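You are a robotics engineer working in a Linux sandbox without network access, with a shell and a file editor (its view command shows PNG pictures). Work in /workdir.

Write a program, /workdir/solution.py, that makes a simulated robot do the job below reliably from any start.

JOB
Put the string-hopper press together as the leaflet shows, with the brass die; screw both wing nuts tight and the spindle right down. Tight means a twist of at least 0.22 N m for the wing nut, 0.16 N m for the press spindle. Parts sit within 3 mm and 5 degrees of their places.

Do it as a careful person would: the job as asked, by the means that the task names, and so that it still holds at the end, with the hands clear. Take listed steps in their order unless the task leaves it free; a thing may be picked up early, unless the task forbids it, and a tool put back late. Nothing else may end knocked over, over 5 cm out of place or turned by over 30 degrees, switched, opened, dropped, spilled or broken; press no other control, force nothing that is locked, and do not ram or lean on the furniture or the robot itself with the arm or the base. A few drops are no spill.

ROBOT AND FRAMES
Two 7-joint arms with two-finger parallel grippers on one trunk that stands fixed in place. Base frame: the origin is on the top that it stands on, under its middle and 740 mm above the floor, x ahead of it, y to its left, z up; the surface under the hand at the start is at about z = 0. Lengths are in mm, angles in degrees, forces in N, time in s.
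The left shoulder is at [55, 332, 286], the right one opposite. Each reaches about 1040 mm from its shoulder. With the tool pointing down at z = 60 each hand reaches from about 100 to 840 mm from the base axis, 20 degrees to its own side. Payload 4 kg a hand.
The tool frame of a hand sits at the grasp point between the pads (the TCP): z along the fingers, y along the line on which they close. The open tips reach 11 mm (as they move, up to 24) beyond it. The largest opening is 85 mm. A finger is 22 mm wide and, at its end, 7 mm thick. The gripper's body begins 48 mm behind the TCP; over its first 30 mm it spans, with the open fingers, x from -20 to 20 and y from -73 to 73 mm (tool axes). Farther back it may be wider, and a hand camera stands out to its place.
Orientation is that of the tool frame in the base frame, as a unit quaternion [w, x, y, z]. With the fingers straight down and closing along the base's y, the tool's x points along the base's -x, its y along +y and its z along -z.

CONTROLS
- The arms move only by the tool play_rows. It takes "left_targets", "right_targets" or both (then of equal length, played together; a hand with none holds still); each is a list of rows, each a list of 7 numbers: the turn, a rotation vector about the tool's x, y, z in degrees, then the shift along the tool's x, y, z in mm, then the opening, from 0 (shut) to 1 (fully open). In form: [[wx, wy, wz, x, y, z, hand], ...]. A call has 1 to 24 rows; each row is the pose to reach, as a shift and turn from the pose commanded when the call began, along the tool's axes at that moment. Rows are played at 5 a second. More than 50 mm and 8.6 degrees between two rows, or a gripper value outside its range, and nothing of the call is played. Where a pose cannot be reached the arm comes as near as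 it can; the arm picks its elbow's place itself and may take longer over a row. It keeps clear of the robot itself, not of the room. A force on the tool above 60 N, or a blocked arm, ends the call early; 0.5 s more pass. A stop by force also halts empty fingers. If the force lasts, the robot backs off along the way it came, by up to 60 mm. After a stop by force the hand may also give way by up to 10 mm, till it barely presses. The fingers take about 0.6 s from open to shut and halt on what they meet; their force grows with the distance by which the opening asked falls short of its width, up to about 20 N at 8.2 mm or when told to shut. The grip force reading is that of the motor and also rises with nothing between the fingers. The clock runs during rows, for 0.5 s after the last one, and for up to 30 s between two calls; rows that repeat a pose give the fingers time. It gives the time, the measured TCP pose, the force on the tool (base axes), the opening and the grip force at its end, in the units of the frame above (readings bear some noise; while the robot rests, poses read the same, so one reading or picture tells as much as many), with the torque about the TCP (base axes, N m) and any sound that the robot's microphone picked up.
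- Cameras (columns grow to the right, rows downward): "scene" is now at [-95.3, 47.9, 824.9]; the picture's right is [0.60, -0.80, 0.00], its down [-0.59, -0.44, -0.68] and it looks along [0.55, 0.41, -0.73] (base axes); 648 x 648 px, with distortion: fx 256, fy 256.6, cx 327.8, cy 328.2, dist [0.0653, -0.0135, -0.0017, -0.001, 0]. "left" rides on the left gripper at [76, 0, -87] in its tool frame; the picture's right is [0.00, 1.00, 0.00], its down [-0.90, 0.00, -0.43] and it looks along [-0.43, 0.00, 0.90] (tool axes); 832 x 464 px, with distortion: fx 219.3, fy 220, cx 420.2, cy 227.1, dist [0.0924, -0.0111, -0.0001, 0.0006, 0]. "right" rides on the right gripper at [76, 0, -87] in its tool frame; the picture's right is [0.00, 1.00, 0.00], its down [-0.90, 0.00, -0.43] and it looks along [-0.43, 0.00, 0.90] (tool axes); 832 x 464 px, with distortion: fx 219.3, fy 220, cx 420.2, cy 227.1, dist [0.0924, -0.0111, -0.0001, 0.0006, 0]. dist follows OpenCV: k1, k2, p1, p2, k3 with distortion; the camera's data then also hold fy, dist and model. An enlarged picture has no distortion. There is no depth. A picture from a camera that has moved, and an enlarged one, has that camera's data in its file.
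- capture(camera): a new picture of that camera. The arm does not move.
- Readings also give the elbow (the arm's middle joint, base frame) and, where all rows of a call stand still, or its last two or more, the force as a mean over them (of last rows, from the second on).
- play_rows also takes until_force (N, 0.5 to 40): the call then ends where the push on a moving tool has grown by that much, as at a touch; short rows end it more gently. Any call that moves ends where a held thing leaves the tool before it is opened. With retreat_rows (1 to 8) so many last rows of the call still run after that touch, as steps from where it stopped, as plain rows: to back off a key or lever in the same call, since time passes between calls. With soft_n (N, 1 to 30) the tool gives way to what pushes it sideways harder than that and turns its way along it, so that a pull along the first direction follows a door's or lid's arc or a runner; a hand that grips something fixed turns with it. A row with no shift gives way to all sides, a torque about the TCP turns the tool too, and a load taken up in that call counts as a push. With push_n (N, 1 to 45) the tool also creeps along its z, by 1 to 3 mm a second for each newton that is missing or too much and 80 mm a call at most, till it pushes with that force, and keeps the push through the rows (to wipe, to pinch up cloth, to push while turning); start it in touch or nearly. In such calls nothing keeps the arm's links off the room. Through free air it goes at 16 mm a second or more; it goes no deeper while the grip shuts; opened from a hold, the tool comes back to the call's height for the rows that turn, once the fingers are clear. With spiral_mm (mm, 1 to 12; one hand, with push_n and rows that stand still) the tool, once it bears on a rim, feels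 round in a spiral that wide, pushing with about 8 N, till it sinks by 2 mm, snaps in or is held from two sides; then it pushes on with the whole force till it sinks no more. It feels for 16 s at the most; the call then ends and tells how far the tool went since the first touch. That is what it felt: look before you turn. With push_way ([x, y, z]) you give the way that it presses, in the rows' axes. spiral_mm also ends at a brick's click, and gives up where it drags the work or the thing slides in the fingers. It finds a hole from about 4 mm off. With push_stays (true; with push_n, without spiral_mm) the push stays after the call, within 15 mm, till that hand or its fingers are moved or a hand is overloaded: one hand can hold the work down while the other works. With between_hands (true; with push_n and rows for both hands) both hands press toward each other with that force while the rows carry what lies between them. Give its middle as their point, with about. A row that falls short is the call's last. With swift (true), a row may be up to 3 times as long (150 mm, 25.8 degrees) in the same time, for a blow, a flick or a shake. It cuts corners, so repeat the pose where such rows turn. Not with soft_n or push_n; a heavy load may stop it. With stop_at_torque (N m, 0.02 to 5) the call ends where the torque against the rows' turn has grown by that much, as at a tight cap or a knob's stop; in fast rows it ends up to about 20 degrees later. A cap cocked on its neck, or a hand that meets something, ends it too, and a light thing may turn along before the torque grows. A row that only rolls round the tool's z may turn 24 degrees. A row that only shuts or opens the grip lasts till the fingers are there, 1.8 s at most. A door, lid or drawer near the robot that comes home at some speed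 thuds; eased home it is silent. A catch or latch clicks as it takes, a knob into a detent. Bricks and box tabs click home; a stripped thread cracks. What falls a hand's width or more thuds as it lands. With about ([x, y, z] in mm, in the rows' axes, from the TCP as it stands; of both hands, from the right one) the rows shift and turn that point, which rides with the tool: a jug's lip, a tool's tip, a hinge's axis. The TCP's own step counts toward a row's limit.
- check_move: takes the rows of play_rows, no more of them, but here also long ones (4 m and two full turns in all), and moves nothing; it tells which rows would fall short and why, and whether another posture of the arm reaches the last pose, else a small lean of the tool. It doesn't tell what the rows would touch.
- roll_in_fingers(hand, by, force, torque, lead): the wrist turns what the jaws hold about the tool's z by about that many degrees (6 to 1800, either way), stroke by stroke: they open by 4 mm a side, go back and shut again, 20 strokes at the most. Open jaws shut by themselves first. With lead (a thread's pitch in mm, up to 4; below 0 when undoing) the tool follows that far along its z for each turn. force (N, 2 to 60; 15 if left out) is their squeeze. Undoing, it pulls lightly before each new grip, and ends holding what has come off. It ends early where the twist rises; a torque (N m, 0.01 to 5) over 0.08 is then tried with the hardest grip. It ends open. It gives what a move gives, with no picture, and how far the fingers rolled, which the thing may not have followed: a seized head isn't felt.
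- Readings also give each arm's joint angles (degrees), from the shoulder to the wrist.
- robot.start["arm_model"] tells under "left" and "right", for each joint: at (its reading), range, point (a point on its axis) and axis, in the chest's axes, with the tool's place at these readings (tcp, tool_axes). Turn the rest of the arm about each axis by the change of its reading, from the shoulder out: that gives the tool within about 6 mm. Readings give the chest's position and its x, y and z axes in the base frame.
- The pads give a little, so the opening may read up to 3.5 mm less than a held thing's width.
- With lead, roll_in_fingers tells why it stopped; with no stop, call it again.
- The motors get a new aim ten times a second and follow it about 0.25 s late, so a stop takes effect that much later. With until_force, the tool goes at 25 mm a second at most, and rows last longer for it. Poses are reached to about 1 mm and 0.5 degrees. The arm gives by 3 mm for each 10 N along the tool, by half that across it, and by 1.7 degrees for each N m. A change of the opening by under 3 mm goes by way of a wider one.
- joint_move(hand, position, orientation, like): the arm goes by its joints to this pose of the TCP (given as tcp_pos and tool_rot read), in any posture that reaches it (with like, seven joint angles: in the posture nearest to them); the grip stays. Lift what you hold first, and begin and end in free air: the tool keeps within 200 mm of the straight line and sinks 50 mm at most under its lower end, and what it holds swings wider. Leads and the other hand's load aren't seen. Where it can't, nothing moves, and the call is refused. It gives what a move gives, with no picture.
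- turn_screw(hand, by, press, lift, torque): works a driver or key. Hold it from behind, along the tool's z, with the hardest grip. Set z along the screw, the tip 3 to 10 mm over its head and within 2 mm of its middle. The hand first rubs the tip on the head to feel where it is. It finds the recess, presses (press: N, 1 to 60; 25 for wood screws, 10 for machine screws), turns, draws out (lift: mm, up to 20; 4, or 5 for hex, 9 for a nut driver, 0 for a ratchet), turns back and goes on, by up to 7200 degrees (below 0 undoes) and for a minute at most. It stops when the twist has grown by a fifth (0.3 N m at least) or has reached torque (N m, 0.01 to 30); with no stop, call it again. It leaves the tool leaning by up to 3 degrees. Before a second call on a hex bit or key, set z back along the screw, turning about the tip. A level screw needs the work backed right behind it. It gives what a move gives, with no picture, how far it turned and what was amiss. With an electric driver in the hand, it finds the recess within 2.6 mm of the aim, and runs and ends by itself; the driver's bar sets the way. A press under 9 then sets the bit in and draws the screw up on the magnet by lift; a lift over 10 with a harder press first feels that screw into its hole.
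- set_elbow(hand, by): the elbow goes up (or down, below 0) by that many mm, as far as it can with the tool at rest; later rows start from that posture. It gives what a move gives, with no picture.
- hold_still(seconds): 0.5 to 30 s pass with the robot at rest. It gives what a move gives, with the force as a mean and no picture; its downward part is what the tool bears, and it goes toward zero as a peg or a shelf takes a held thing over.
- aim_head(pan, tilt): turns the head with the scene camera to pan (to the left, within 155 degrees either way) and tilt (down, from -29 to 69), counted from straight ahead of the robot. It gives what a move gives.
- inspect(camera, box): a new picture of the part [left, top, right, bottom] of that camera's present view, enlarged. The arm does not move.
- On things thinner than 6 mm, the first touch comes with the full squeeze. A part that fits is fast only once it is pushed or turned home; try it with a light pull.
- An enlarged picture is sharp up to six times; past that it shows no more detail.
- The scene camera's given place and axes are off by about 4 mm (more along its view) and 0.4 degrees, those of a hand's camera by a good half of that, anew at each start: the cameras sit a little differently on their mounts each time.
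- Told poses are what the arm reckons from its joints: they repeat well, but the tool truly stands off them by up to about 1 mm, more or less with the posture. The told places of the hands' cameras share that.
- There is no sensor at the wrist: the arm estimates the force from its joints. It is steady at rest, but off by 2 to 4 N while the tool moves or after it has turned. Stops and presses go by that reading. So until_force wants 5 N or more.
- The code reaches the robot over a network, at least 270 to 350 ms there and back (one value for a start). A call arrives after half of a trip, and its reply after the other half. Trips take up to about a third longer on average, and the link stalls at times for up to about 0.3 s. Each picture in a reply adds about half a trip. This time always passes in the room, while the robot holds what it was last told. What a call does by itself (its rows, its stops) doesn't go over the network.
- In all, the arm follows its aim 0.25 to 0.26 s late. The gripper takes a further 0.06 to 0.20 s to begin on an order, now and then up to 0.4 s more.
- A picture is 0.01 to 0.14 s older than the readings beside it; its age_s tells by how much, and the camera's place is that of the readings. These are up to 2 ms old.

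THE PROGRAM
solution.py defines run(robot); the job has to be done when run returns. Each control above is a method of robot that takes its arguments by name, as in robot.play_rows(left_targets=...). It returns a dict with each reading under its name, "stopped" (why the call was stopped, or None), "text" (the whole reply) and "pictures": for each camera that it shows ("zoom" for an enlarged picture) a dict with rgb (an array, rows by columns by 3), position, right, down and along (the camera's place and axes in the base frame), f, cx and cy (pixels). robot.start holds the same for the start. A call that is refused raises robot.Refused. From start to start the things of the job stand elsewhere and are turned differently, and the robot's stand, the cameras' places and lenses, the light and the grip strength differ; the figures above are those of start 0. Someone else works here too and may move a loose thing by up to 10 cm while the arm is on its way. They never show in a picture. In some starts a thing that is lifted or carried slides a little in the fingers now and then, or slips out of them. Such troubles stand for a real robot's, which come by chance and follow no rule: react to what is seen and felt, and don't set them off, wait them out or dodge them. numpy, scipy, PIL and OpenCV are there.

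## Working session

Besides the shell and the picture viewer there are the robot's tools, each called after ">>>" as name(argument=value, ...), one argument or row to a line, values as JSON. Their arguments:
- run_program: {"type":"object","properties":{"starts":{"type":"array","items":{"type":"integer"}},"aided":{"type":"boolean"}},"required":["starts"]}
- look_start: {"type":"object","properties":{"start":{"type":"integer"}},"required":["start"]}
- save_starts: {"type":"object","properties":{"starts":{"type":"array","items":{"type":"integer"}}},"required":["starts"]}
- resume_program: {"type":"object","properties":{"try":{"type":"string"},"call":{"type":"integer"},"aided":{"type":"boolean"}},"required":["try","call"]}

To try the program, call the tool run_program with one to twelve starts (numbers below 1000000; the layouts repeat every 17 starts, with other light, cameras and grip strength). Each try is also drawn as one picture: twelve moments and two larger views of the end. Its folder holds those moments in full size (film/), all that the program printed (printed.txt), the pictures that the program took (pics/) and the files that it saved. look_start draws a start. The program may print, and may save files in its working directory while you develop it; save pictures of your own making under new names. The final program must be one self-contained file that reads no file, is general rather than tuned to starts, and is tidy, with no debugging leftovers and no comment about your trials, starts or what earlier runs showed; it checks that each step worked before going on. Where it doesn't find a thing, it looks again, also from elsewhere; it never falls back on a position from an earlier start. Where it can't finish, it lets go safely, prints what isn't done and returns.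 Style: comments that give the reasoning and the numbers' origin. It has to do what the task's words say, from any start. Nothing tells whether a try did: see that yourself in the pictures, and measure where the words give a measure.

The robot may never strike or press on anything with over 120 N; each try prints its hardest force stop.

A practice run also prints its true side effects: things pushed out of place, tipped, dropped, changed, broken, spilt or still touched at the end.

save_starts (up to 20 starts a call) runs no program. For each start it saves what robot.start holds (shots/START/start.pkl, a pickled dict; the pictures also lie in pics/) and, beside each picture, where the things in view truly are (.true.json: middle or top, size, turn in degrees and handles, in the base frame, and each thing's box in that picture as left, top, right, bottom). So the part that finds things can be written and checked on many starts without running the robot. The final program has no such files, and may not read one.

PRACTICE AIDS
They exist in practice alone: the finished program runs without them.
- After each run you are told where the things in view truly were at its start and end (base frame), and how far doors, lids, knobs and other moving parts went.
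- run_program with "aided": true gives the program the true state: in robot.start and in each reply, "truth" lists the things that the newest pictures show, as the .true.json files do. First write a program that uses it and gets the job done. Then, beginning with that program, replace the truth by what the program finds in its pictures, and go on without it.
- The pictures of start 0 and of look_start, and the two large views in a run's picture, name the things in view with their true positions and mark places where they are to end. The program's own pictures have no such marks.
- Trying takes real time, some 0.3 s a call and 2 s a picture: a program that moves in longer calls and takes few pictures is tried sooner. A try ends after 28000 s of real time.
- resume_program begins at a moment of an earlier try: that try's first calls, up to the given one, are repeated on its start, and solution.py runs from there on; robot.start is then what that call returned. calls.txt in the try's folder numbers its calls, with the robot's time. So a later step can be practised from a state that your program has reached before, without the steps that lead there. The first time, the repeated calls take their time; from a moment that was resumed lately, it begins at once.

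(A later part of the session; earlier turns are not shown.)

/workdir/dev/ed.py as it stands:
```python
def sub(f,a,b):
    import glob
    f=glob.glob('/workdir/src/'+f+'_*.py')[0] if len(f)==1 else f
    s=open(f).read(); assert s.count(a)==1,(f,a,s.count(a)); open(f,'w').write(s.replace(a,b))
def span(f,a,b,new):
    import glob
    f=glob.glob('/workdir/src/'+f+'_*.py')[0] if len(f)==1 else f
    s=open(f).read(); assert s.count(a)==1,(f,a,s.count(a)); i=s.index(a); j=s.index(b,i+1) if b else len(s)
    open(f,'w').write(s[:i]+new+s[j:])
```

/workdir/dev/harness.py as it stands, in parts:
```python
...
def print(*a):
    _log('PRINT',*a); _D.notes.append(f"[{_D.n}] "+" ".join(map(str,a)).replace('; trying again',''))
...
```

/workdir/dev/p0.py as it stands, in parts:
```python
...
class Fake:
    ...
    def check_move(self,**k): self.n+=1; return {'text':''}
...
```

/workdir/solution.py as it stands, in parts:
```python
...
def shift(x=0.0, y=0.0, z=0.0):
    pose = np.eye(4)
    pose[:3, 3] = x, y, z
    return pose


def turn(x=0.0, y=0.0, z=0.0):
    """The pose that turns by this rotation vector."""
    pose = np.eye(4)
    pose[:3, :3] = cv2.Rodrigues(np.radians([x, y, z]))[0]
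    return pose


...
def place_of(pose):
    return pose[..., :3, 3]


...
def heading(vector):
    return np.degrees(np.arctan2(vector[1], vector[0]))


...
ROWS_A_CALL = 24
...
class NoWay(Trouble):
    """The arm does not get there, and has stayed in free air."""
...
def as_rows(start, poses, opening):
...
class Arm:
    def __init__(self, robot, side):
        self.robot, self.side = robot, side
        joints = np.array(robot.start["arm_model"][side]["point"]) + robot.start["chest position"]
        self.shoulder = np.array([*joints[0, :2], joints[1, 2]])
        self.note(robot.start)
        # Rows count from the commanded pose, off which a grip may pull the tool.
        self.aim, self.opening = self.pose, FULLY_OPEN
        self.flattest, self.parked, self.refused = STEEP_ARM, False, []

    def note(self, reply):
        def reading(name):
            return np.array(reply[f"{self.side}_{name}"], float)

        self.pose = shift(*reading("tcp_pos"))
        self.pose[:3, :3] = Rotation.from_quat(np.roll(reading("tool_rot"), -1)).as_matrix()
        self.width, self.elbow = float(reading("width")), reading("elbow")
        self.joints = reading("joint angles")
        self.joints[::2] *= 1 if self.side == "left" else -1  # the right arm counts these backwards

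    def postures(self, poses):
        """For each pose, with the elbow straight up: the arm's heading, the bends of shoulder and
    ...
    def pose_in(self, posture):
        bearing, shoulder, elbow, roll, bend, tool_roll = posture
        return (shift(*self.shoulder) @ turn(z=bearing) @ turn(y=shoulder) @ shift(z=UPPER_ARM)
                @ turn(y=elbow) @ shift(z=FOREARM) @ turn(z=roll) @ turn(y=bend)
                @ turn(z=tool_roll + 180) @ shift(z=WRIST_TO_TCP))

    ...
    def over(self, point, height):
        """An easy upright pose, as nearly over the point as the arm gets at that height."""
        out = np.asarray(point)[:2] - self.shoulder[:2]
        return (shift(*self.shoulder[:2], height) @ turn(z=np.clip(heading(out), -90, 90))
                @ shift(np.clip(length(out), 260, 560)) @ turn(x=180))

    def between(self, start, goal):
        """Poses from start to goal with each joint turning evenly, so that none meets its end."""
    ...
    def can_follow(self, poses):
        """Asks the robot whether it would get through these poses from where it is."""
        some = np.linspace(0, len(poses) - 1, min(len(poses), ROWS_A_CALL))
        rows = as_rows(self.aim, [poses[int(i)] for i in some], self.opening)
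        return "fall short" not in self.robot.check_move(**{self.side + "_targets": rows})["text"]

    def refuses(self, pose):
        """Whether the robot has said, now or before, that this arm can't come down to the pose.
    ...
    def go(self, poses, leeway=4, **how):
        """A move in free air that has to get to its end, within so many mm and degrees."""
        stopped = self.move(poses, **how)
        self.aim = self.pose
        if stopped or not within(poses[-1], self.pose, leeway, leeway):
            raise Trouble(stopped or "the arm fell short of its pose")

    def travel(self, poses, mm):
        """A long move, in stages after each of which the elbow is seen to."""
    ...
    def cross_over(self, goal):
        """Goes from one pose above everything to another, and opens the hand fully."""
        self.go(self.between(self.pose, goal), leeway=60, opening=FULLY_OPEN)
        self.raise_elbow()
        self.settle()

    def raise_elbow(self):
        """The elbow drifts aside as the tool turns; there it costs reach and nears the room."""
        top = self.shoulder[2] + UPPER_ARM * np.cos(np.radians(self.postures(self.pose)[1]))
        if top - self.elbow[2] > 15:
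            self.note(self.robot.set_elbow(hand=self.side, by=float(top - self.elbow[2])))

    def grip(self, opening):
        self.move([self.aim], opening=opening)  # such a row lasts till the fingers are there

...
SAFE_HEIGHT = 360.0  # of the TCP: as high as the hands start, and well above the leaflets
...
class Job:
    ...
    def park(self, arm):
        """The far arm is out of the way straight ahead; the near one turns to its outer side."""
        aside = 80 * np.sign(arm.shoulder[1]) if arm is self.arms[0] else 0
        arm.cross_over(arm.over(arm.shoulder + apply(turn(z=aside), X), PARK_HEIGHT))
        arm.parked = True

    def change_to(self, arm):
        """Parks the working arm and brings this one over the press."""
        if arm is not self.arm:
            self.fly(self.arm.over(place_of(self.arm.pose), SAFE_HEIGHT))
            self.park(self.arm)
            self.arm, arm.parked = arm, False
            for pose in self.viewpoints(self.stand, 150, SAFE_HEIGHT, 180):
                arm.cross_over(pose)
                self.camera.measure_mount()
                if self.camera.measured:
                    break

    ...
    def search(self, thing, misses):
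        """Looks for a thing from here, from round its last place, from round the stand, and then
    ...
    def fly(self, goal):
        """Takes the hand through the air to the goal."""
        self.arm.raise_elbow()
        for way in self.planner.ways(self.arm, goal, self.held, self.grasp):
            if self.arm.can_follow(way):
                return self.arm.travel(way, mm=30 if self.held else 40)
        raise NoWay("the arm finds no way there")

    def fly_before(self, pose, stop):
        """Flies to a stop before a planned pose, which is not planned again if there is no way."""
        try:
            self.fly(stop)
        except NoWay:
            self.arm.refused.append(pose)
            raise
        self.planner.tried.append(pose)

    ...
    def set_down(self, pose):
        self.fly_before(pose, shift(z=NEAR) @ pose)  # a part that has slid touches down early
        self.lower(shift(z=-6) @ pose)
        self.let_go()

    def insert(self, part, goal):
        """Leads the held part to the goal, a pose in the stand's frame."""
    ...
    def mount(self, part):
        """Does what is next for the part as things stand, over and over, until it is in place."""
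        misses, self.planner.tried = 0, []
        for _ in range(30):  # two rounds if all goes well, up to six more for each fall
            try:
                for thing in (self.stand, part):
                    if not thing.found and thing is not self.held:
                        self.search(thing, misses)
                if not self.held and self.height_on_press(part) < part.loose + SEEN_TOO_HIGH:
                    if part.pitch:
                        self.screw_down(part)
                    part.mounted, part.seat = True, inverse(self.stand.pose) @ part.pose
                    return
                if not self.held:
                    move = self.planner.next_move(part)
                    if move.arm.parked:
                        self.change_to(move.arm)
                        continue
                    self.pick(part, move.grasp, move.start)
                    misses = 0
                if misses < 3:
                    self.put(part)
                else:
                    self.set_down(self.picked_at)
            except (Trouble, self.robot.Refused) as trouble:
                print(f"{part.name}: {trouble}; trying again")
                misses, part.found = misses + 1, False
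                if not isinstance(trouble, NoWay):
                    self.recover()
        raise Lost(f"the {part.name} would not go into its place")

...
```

```bash
cd /workdir; python3 - <<'E'
import sys; sys.path.insert(0,'dev')
from ed import sub
sub('j','''            if total == np.inf:
                raise NoWay("the hands find no way to move it")
''','''            if total == np.inf:
                for arm in self.arms:  # from another posture, the robot may answer otherwise
                    arm.refused.clear()
                raise NoWay("the hands find no way to move it")
''')
E
cat src/*.py > solution.py; cat >> solution.py <<'E'


def run(robot):
    np.set_printoptions(precision=0, suppress=True)
    arm = Arm(robot, "left")
    def ask(tag):
        print(tag, place_of(arm.pose), 'q', arm.joints, 'ideal', arm.postures(arm.pose), 'elbow', arm.elbow)
        for p in ([305.3, 672.2, 217.6], [295, 528, 217.6]):
            p = np.array(p)
            pose = shift(*p) @ turn(z=heading(p - arm.shoulder) + 90) @ turn(x=180)
            poses = [*arm.between(arm.pose, pose), pose]
            some = np.linspace(0, len(poses) - 1, min(len(poses), ROWS_A_CALL))
            rows = as_rows(arm.aim, [poses[int(i)] for i in some], arm.opening)
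            print('   ', robot.check_move(left_targets=rows)["text"][:330].replace('\n', ' '))
    arm.opening = arm.width
    ask('as is')
    arm.raise_elbow()
    ask('elbow up')
    arm.go([shift(z=120) @ arm.pose])
    arm.raise_elbow()
    ask('high')
    arm.cross_over(arm.over([450, 450], 360))
    ask('aside')
E
```

```text
(no output)
```

>>> resume_program(
  try="051_start333",
  call=369,
)

```text
start 333: the program ran to its end; ended at 510 s after 14 calls; force stops 0; side effects: none; picture: runs/053_start333/film.png
truly, at the start (base frame, mm): press stand middle [300.0, 600.0, 97.0], turned -94.0 degrees; brass die middle [372.0, 779.0, 8.0], turned 35.0 degrees; press barrel middle [438.0, 704.0, 28.0], turned 12.0 degrees; wooden piston middle [542.0, 652.0, 36.0], turned 9.0 degrees; press bridge middle [416.0, 343.0, 11.0], turned 46.0 degrees; wing nut middle [123.0, 548.0, 12.0], turned -90.0 degrees; wing nut middle [166.0, 388.0, 12.0], turned 136.0 degrees; press spindle middle [451.0, 487.0, 13.0], turned 46.0 degrees; leaflet middle [218.0, -91.0, 133.0], turned -135.0 degrees; spindle holder middle [283.0, 361.0, 26.0], turned -135.0 degrees; brown mailer tuck flap middle [130.0, 39.0, 2.0], turned to -0.0 degrees (shut 90.0, open 0.0); leaflet middle [666.0, 361.0, 133.0], turned -133.0 degrees; brown mailer left lid wing middle [149.0, 172.0, 2.0], turned to 0.0 degrees (shut 90.0, open 0.0)
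truly, at the end (base frame, mm): press stand middle [300.0, 600.0, 97.0], turned -94.0 degrees; brass die middle [300.0, 599.0, 74.0], turned 169.0 degrees; press barrel middle [300.0, 599.0, 97.0], turned 23.0 degrees; wooden piston middle [301.0, 599.0, 105.0], turned 11.0 degrees; press bridge middle [301.0, 600.0, 180.0], turned 86.0 degrees; wing nut middle [123.0, 548.0, 12.0], turned -90.0 degrees; wing nut middle [166.0, 388.0, 12.0], turned 136.0 degrees; press spindle middle [451.0, 487.0, 13.0], turned 46.0 degrees; leaflet middle [666.0, 361.0, 133.0], turned -133.0 degrees; spindle holder middle [283.0, 361.0, 26.0], turned -135.0 degrees; star die middle [591.0, 583.0, 8.0], turned 45.0 degrees; leaflet middle [218.0, -91.0, 133.0], turned -135.0 degrees
truly, parts that move: brown mailer tuck flap turns from 90 (shut) to 0 (open) degrees: -0 at the start, -0 to -0 on the way, -0 at the end; brown mailer left lid wing turns from 90 (shut) to 0 (open) degrees: 0 at the start, 0 to 0 on the way, 0 at the end; brown mailer left inner wall turns from 90 (shut) to 0 (open) degrees: 0 at the start, 0 to 0 on the way, 0 at the end; brown mailer left front ear turns from 90 (shut) to 0 (open) degrees: -0 at the start, -0 to -0 on the way, -0 at the end; brown mailer left outer wall turns from 90 (shut) to 0 (open) degrees: -0 at the start, -0 to -0 on the way, -0 at the end; brown mailer left back ear turns from 90 (shut) to 0 (open) degrees: 0 at the start, 0 to 0 on the way, 0 at the end
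as is [300. 601. 240.] q [   9.   45.  102.  108.  136.  -86. -164.] ideal [ 48.  12. 106.   0.  62. -38.] elbow [362. 293. 577.]
    left hand would fall short: row 6, 7, 8, 9, 10 (row 6: joint 6, 7 at its end (1 is at the shoulder); short by 5.0 mm and 3.0 degrees; another posture of the arm reaches the last pose)
    left hand would fall short: row 7, 8 (row 7: joint 6, 7 at its end (1 is at the shoulder); short by 11.0 mm and 7.0 degrees; another posture of the arm reaches the last pose)
elbow up [301. 601. 241.] q [  11.   36.   93.  108.  143.  -77. -174.] ideal [ 48.  12. 106.   0.  62. -38.] elbow [309. 295. 624.]
    left hand would fall short: row 6, 7, 8, 9, 10 (row 6: joint 6, 7 at its end (1 is at the shoulder); short by 5.0 mm and 3.0 degrees; another posture of the arm reaches the last pose)
    left hand would fall short: row 7, 8 (row 7: joint 6, 7 at its end (1 is at the shoulder); short by 11.0 mm and 7.0 degrees; another posture of the arm reaches the last pose)
high [301. 600. 361.] q [  13.   35.  106.   91.  146.  -98. -175.] ideal [ 48.   7.  89.   0.  84. -38.] elbow [302. 288. 628.]
    left hand would fall short: row 5, 6, 7, 8, 9, 10 (row 5: joint 6, 7 at its end (1 is at the shoulder); short by 5.0 mm and 2.0 degrees; another posture of the arm reaches the last pose)
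    left hand would fall short: row 6, 7, 8 (row 6: joint 6, 7 at its end (1 is at the shoulder); short by 6.0 mm and 2.0 degrees; another posture of the arm reaches the last pose)
aside [450. 451. 360.] q [   8.   14.   34.   83.  172.  -86. -172.] ideal [17. 13. 82. -0. 85.  0.] elbow [164. 322. 694.]
    left hand would fall short: row 13, 14, 15, 16, 17, 18, 19 (row 13: joint 6, 7 at its end (1 is at the shoulder); short by 8.0 mm and 4.0 degrees; another posture of the arm reaches the last pose)
    left hand would fall short: row 16, 17, 18 (row 16: joint 6, 7 at its end (1 is at the shoulder); short by 5.0 mm and 4.0 degrees; another posture of the arm reaches the last pose)
```

```bash
cd /workdir; cp solution.py dev/diag_333.py; cp dev/clean_051.py solution.py
```

```text
(no output)
```

```bash
cd /workdir; python3 - <<'E'
import sys; sys.path.insert(0,'dev')
from ed import sub
sub('f','''        self.shoulder = np.array([*joints[0, :2], joints[1, 2]])
''','''        self.shoulder = np.array([*joints[0, :2], joints[1, 2]])
        self.sense = 1 if side == "left" else -1  # the right arm counts every other joint backwards
''')
sub('f','''        self.joints[::2] *= 1 if self.side == "left" else -1  # the right arm counts these backwards
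''','''        self.joints[::2] *= self.sense
''')
sub('f','''    def grip(self, opening):
''','''    def wrist_is_flipped(self):
        """A wrist that passes through straight may come out bent the other way, with both of its
        rolls half a turn off what is planned for, and so near their ends."""
        return self.joints[5] < 0 < self.postures(self.pose)[4]

    def unflip_wrist(self):
        """From a pose above everything, turns the wrist back by its joints. It is stretched out
        for this, so that the hand sweeps little room and stays over 400 mm up."""
        start, bearing = self.pose, float(self.postures(self.pose)[0])
        shoulder, elbow, bend = -10, 110, 20
        stretched = self.pose_in([bearing, shoulder, elbow, 0, bend, 0])
        self.cross_over(stretched)
        self.note(self.robot.joint_move(
            hand=self.side, position=place_of(stretched).tolist(),
            orientation=np.roll(Rotation.from_matrix(stretched[:3, :3]).as_quat(), 1).tolist(),
            like=[-self.sense * bearing, shoulder, 0, elbow, 0, bend, 0]))
        self.aim, self.refused = stretched, []
        self.cross_over(start)

    def grip(self, opening):
''')
sub('k','''            try:
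                for thing in (self.stand, part):
''','''            try:
                if not self.held and self.arm.wrist_is_flipped():
                    with suppress(NoWay, self.robot.Refused):  # much can be done even so
                        self.rise()
                        self.arm.unflip_wrist()
                for thing in (self.stand, part):
''')
sub('k','''            self.fly(self.arm.over(place_of(self.arm.pose), SAFE_HEIGHT))
            self.park(self.arm)
''','''            self.rise()
            self.park(self.arm)
''')
sub('k','''            self.set_down(self.picked_at)
        self.fly(self.arm.over(place_of(self.arm.pose), SAFE_HEIGHT))
''','''            self.set_down(self.picked_at)
        self.rise()
''')
sub('k','''    def fly_before(self, pose, stop):
''','''    def rise(self):
        self.fly(self.arm.over(place_of(self.arm.pose), SAFE_HEIGHT))

    def fly_before(self, pose, stop):
''')
E
cat src/*.py | awk 'length>100'
cat src/*.py > solution.py; cat >> solution.py <<'E'


def run(robot):
    np.set_printoptions(precision=0, suppress=True)
    arm = Arm(robot, "left")
    def show(tag):
        print(tag, arm.wrist_is_flipped(), place_of(arm.pose), 'q', arm.joints, 'ideal', arm.postures(arm.pose))
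    arm.opening = arm.width
    show('as is')
    arm.go([shift(z=120) @ arm.pose])
    goal = arm.over(place_of(arm.pose), 360)
    way = arm.between(arm.pose, goal)
    print(arm.can_follow(way)); arm.travel(way, 40)
    show('high')
    co = Arm.cross_over
    def c(s, g):
        show('  before'); co(s, g); show('  after')
    Arm.cross_over = c
    arm.unflip_wrist()
    p = np.array([305.3, 672.2, 217.6])
    print(arm.refuses(shift(*p) @ turn(z=heading(p - arm.shoulder) + 90) @ turn(x=180)))
    arm = Arm(robot, "right")
    s = arm.pose_in([20, -10, 110, 0, 20, 0]); co(arm, s)
    arm.note(robot.joint_move(hand='right', position=place_of(s).tolist(),
            orientation=np.roll(Rotation.from_matrix(s[:3, :3]).as_quat(), 1).tolist(), like=[30, -10, 10, 110, 165, -20, -165]))
    arm.aim = s; show('flipped?')
    co(arm, arm.over([400, -100], 360)); show('down')
    arm.unflip_wrist()
E
python3 -m pyflakes solution.py
```

```text
python3.13: No module named pyflakes
```

>>> resume_program(
  try="051_start333",
  call=369,
)

```text
start 333: the program ran to its end; ended at 568 s after 23 calls; force stops 0; side effects: none; picture: runs/054_start333/film.png
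truly, at the start (base frame, mm): press stand middle [300.0, 600.0, 97.0], turned -94.0 degrees; brass die middle [372.0, 779.0, 8.0], turned 35.0 degrees; press barrel middle [438.0, 704.0, 28.0], turned 12.0 degrees; wooden piston middle [542.0, 652.0, 36.0], turned 9.0 degrees; press bridge middle [416.0, 343.0, 11.0], turned 46.0 degrees; wing nut middle [123.0, 548.0, 12.0], turned -90.0 degrees; wing nut middle [166.0, 388.0, 12.0], turned 136.0 degrees; press spindle middle [451.0, 487.0, 13.0], turned 46.0 degrees; leaflet middle [218.0, -91.0, 133.0], turned -135.0 degrees; spindle holder middle [283.0, 361.0, 26.0], turned -135.0 degrees; brown mailer tuck flap middle [130.0, 39.0, 2.0], turned to -0.0 degrees (shut 90.0, open 0.0); leaflet middle [666.0, 361.0, 133.0], turned -133.0 degrees; brown mailer left lid wing middle [149.0, 172.0, 2.0], turned to 0.0 degrees (shut 90.0, open 0.0)
truly, at the end (base frame, mm): press stand middle [300.0, 600.0, 97.0], turned -94.0 degrees; brass die middle [300.0, 599.0, 74.0], turned 169.0 degrees; press barrel middle [300.0, 599.0, 97.0], turned 23.0 degrees; wooden piston middle [301.0, 599.0, 105.0], turned 11.0 degrees; press bridge middle [301.0, 600.0, 180.0], turned 86.0 degrees; wing nut middle [123.0, 548.0, 12.0], turned -90.0 degrees; wing nut middle [166.0, 388.0, 12.0], turned 136.0 degrees; press spindle middle [451.0, 487.0, 13.0], turned 46.0 degrees; leaflet middle [218.0, -91.0, 133.0], turned -135.0 degrees; spindle holder middle [283.0, 361.0, 26.0], turned -135.0 degrees
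truly, parts that move: brown mailer tuck flap turns from 90 (shut) to 0 (open) degrees: -0 at the start, -0 to -0 on the way, -0 at the end; brown mailer left lid wing turns from 90 (shut) to 0 (open) degrees: 0 at the start, 0 to 0 on the way, 0 at the end; brown mailer left inner wall turns from 90 (shut) to 0 (open) degrees: 0 at the start, 0 to 0 on the way, 0 at the end
as is True [301. 601. 240.] q [   9.   45.  102.  108.  136.  -86. -164.] ideal [ 48.  12. 106.   0.  62. -38.]
True
high True [301. 600. 360.] q [   2.    9.   61.   91.  172.  -85. -170.] ideal [48.  7. 89. -0. 84. -0.]
  before True [301. 600. 360.] q [   2.    9.   61.   91.  172.  -85. -170.] ideal [48.  7. 89. -0. 84. -0.]
  after True [394. 707. 492.] q [  96.   13.  157.  110.  145.  -25. -146.] ideal [ 48. -10. 110.   0.  20.  -1.]
  before False [395. 708. 490.] q [-46. -10.   2. 110.   1.  19.  -1.] ideal [ 49. -10. 110.  -1.  19.   1.]
  after False [300. 600. 359.] q [-44.   7.   5.  90.  -1.  84.   1.] ideal [48.  7. 90.  0. 84. -0.]
False
flipped? True [ 535. -157.  490.] q [   8.  -10.   22.  110. -160.  -21.  162.] ideal [ 20. -10. 110.  -2.  20.   2.]
down True [ 400. -100.  360.] q [ 126.  -15.  148.   81. -172.  -86.  169.] ideal [34. 13. 81. -0. 85.  0.]
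  before True [ 400. -100.  360.] q [ 126.  -15.  148.   81. -172.  -86.  169.] ideal [34. 13. 81. -0. 85.  0.]
  after True [478. -46. 490.] q [  12.  -12.   35.  109. -146.  -24.  149.] ideal [ 34. -10. 110.  -0.  20.  -0.]
  before False [478. -46. 490.] q [-35. -10.  -1. 110.  -1.  20.   0.] ideal [ 34. -10. 110.  -0.  20.   0.]
  after False [400. -99. 360.] q [-35.  13.  -2.  82.   0.  85.  -0.] ideal [34. 13. 81.  0. 85.  0.]
```

```bash
cd /workdir; cp solution.py dev/diag_333.py; cp dev/clean_051.py solution.py; python3 - <<'E'
import re,glob,collections
# how often was joint 6 negative in logged runs, and at which steps
c=collections.Counter(); n=0
for f in sorted(glob.glob('runs/0[3-5]*/log.txt')):
    n+=1; last=None
    for l in open(f):
        m=re.search(r' q \[([^\]]*)\]',l)
        if m:
            last=[int(x) for x in m.group(1).split()]
            if last[5]<0: c[f]+=1
print(n,c)
E
```

```text
71 Counter({'runs/031_start42/log.txt': 15, 'runs/033_start53/log.txt': 5, 'runs/032_start72/log.txt': 4, 'runs/033_start60/log.txt': 2})
```

```bash
cd /workdir; python3 - <<'E'
import re,glob,collections
for f in sorted(glob.glob('runs/0[3-5]*/log.txt')):
    Q=[[int(x) for x in m.group(1).split()] for l in open(f) if (m:=re.search(r' q \[([^\]]*)\]',l))]
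    k=[i for i,q in enumerate(Q) if abs(q[2])>120]
    if k: print(f,len(Q),len(k),k[0],k[-1],Q[k[len(k)//2]],min(Q[i][1] for i in k))
import sys; sys.path.insert(0,'dev')
from ed import sub
sub('f','self.aim, self.refused = stretched, []','self.aim, self.refused = self.pose, []')
E
grep -h -E ' q \[([ ]*-?[0-9]+){5} +-[0-9]' runs/031_start42/log.txt | cut -c1-130 | sed -n '1p;8p;15p'
```

```text
runs/031_start42/log.txt 350 2 284 285 [96, 22, 131, 94, 163, -101, -146] 22
   1    4.3 . play [168.8 662.5 317. ] F [-0.3  0.5  1.5] T [-0.08 -0.03 -0.02] w 85.2 q [ -56    6   18   99   -2   76 -106]
  48   68.5 . play [347.6 362.8 359.7] F [ 2.2 -2.4  0.2] T [ 0.36  0.45 -0.06] w 85.2 q [-37  -2 -29  99  -1  84   2]
 220  329.3       . play [415.7 648.1 216.9] F [-0.9  3.9  1.6] T [-0.27 -0.24  0.  ] w 18.9 q [-37  27   7  88  -4  65 -92]
```

```bash
cd /workdir; cat src/*.py > solution.py; python3 -c "import solution"; awk 'length>100' solution.py; cp solution.py dev/clean_055.py; rm -rf dev/src_055; cp -r src dev/src_055; diff dev/clean_051.py solution.py
```

```text
721a722
>         self.sense = 1 if side == "left" else -1  # the right arm counts every other joint backwards
735c736
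<         self.joints[::2] *= 1 if self.side == "left" else -1  # the right arm counts these backwards
---
>         self.joints[::2] *= self.sense
850a852,870
>     def wrist_is_flipped(self):
>         """A wrist that passes through straight may come out bent the other way, with both of its
>         rolls half a turn off what is planned for, and so near their ends."""
>         return self.joints[5] < 0 < self.postures(self.pose)[4]
> 
>     def unflip_wrist(self):
>         """From a pose above everything, turns the wrist back by its joints. It is stretched out
>         for this, so that the hand sweeps little room and stays over 400 mm up."""
>         start, bearing = self.pose, float(self.postures(self.pose)[0])
>         shoulder, elbow, bend = -10, 110, 20
>         stretched = self.pose_in([bearing, shoulder, elbow, 0, bend, 0])
>         self.cross_over(stretched)
>         self.note(self.robot.joint_move(
>             hand=self.side, position=place_of(stretched).tolist(),
>             orientation=np.roll(Rotation.from_matrix(stretched[:3, :3]).as_quat(), 1).tolist(),
>             like=[-self.sense * bearing, shoulder, 0, elbow, 0, bend, 0]))
>         self.aim, self.refused = self.pose, []
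>         self.cross_over(start)
> 
1338a1359,1360
>                 for arm in self.arms:  # from another posture, the robot may answer otherwise
>                     arm.refused.clear()
1465c1487
<             self.fly(self.arm.over(place_of(self.arm.pose), SAFE_HEIGHT))
---
>             self.rise()
1657a1680,1682
>     def rise(self):
>         self.fly(self.arm.over(place_of(self.arm.pose), SAFE_HEIGHT))
> 
1817a1843,1846
>                 if not self.held and self.arm.wrist_is_flipped():
>                     with suppress(NoWay, self.robot.Refused):  # much can be done even so
>                         self.rise()
>                         self.arm.unflip_wrist()
1860c1889
<         self.fly(self.arm.over(place_of(self.arm.pose), SAFE_HEIGHT))
---
>         self.rise()
```

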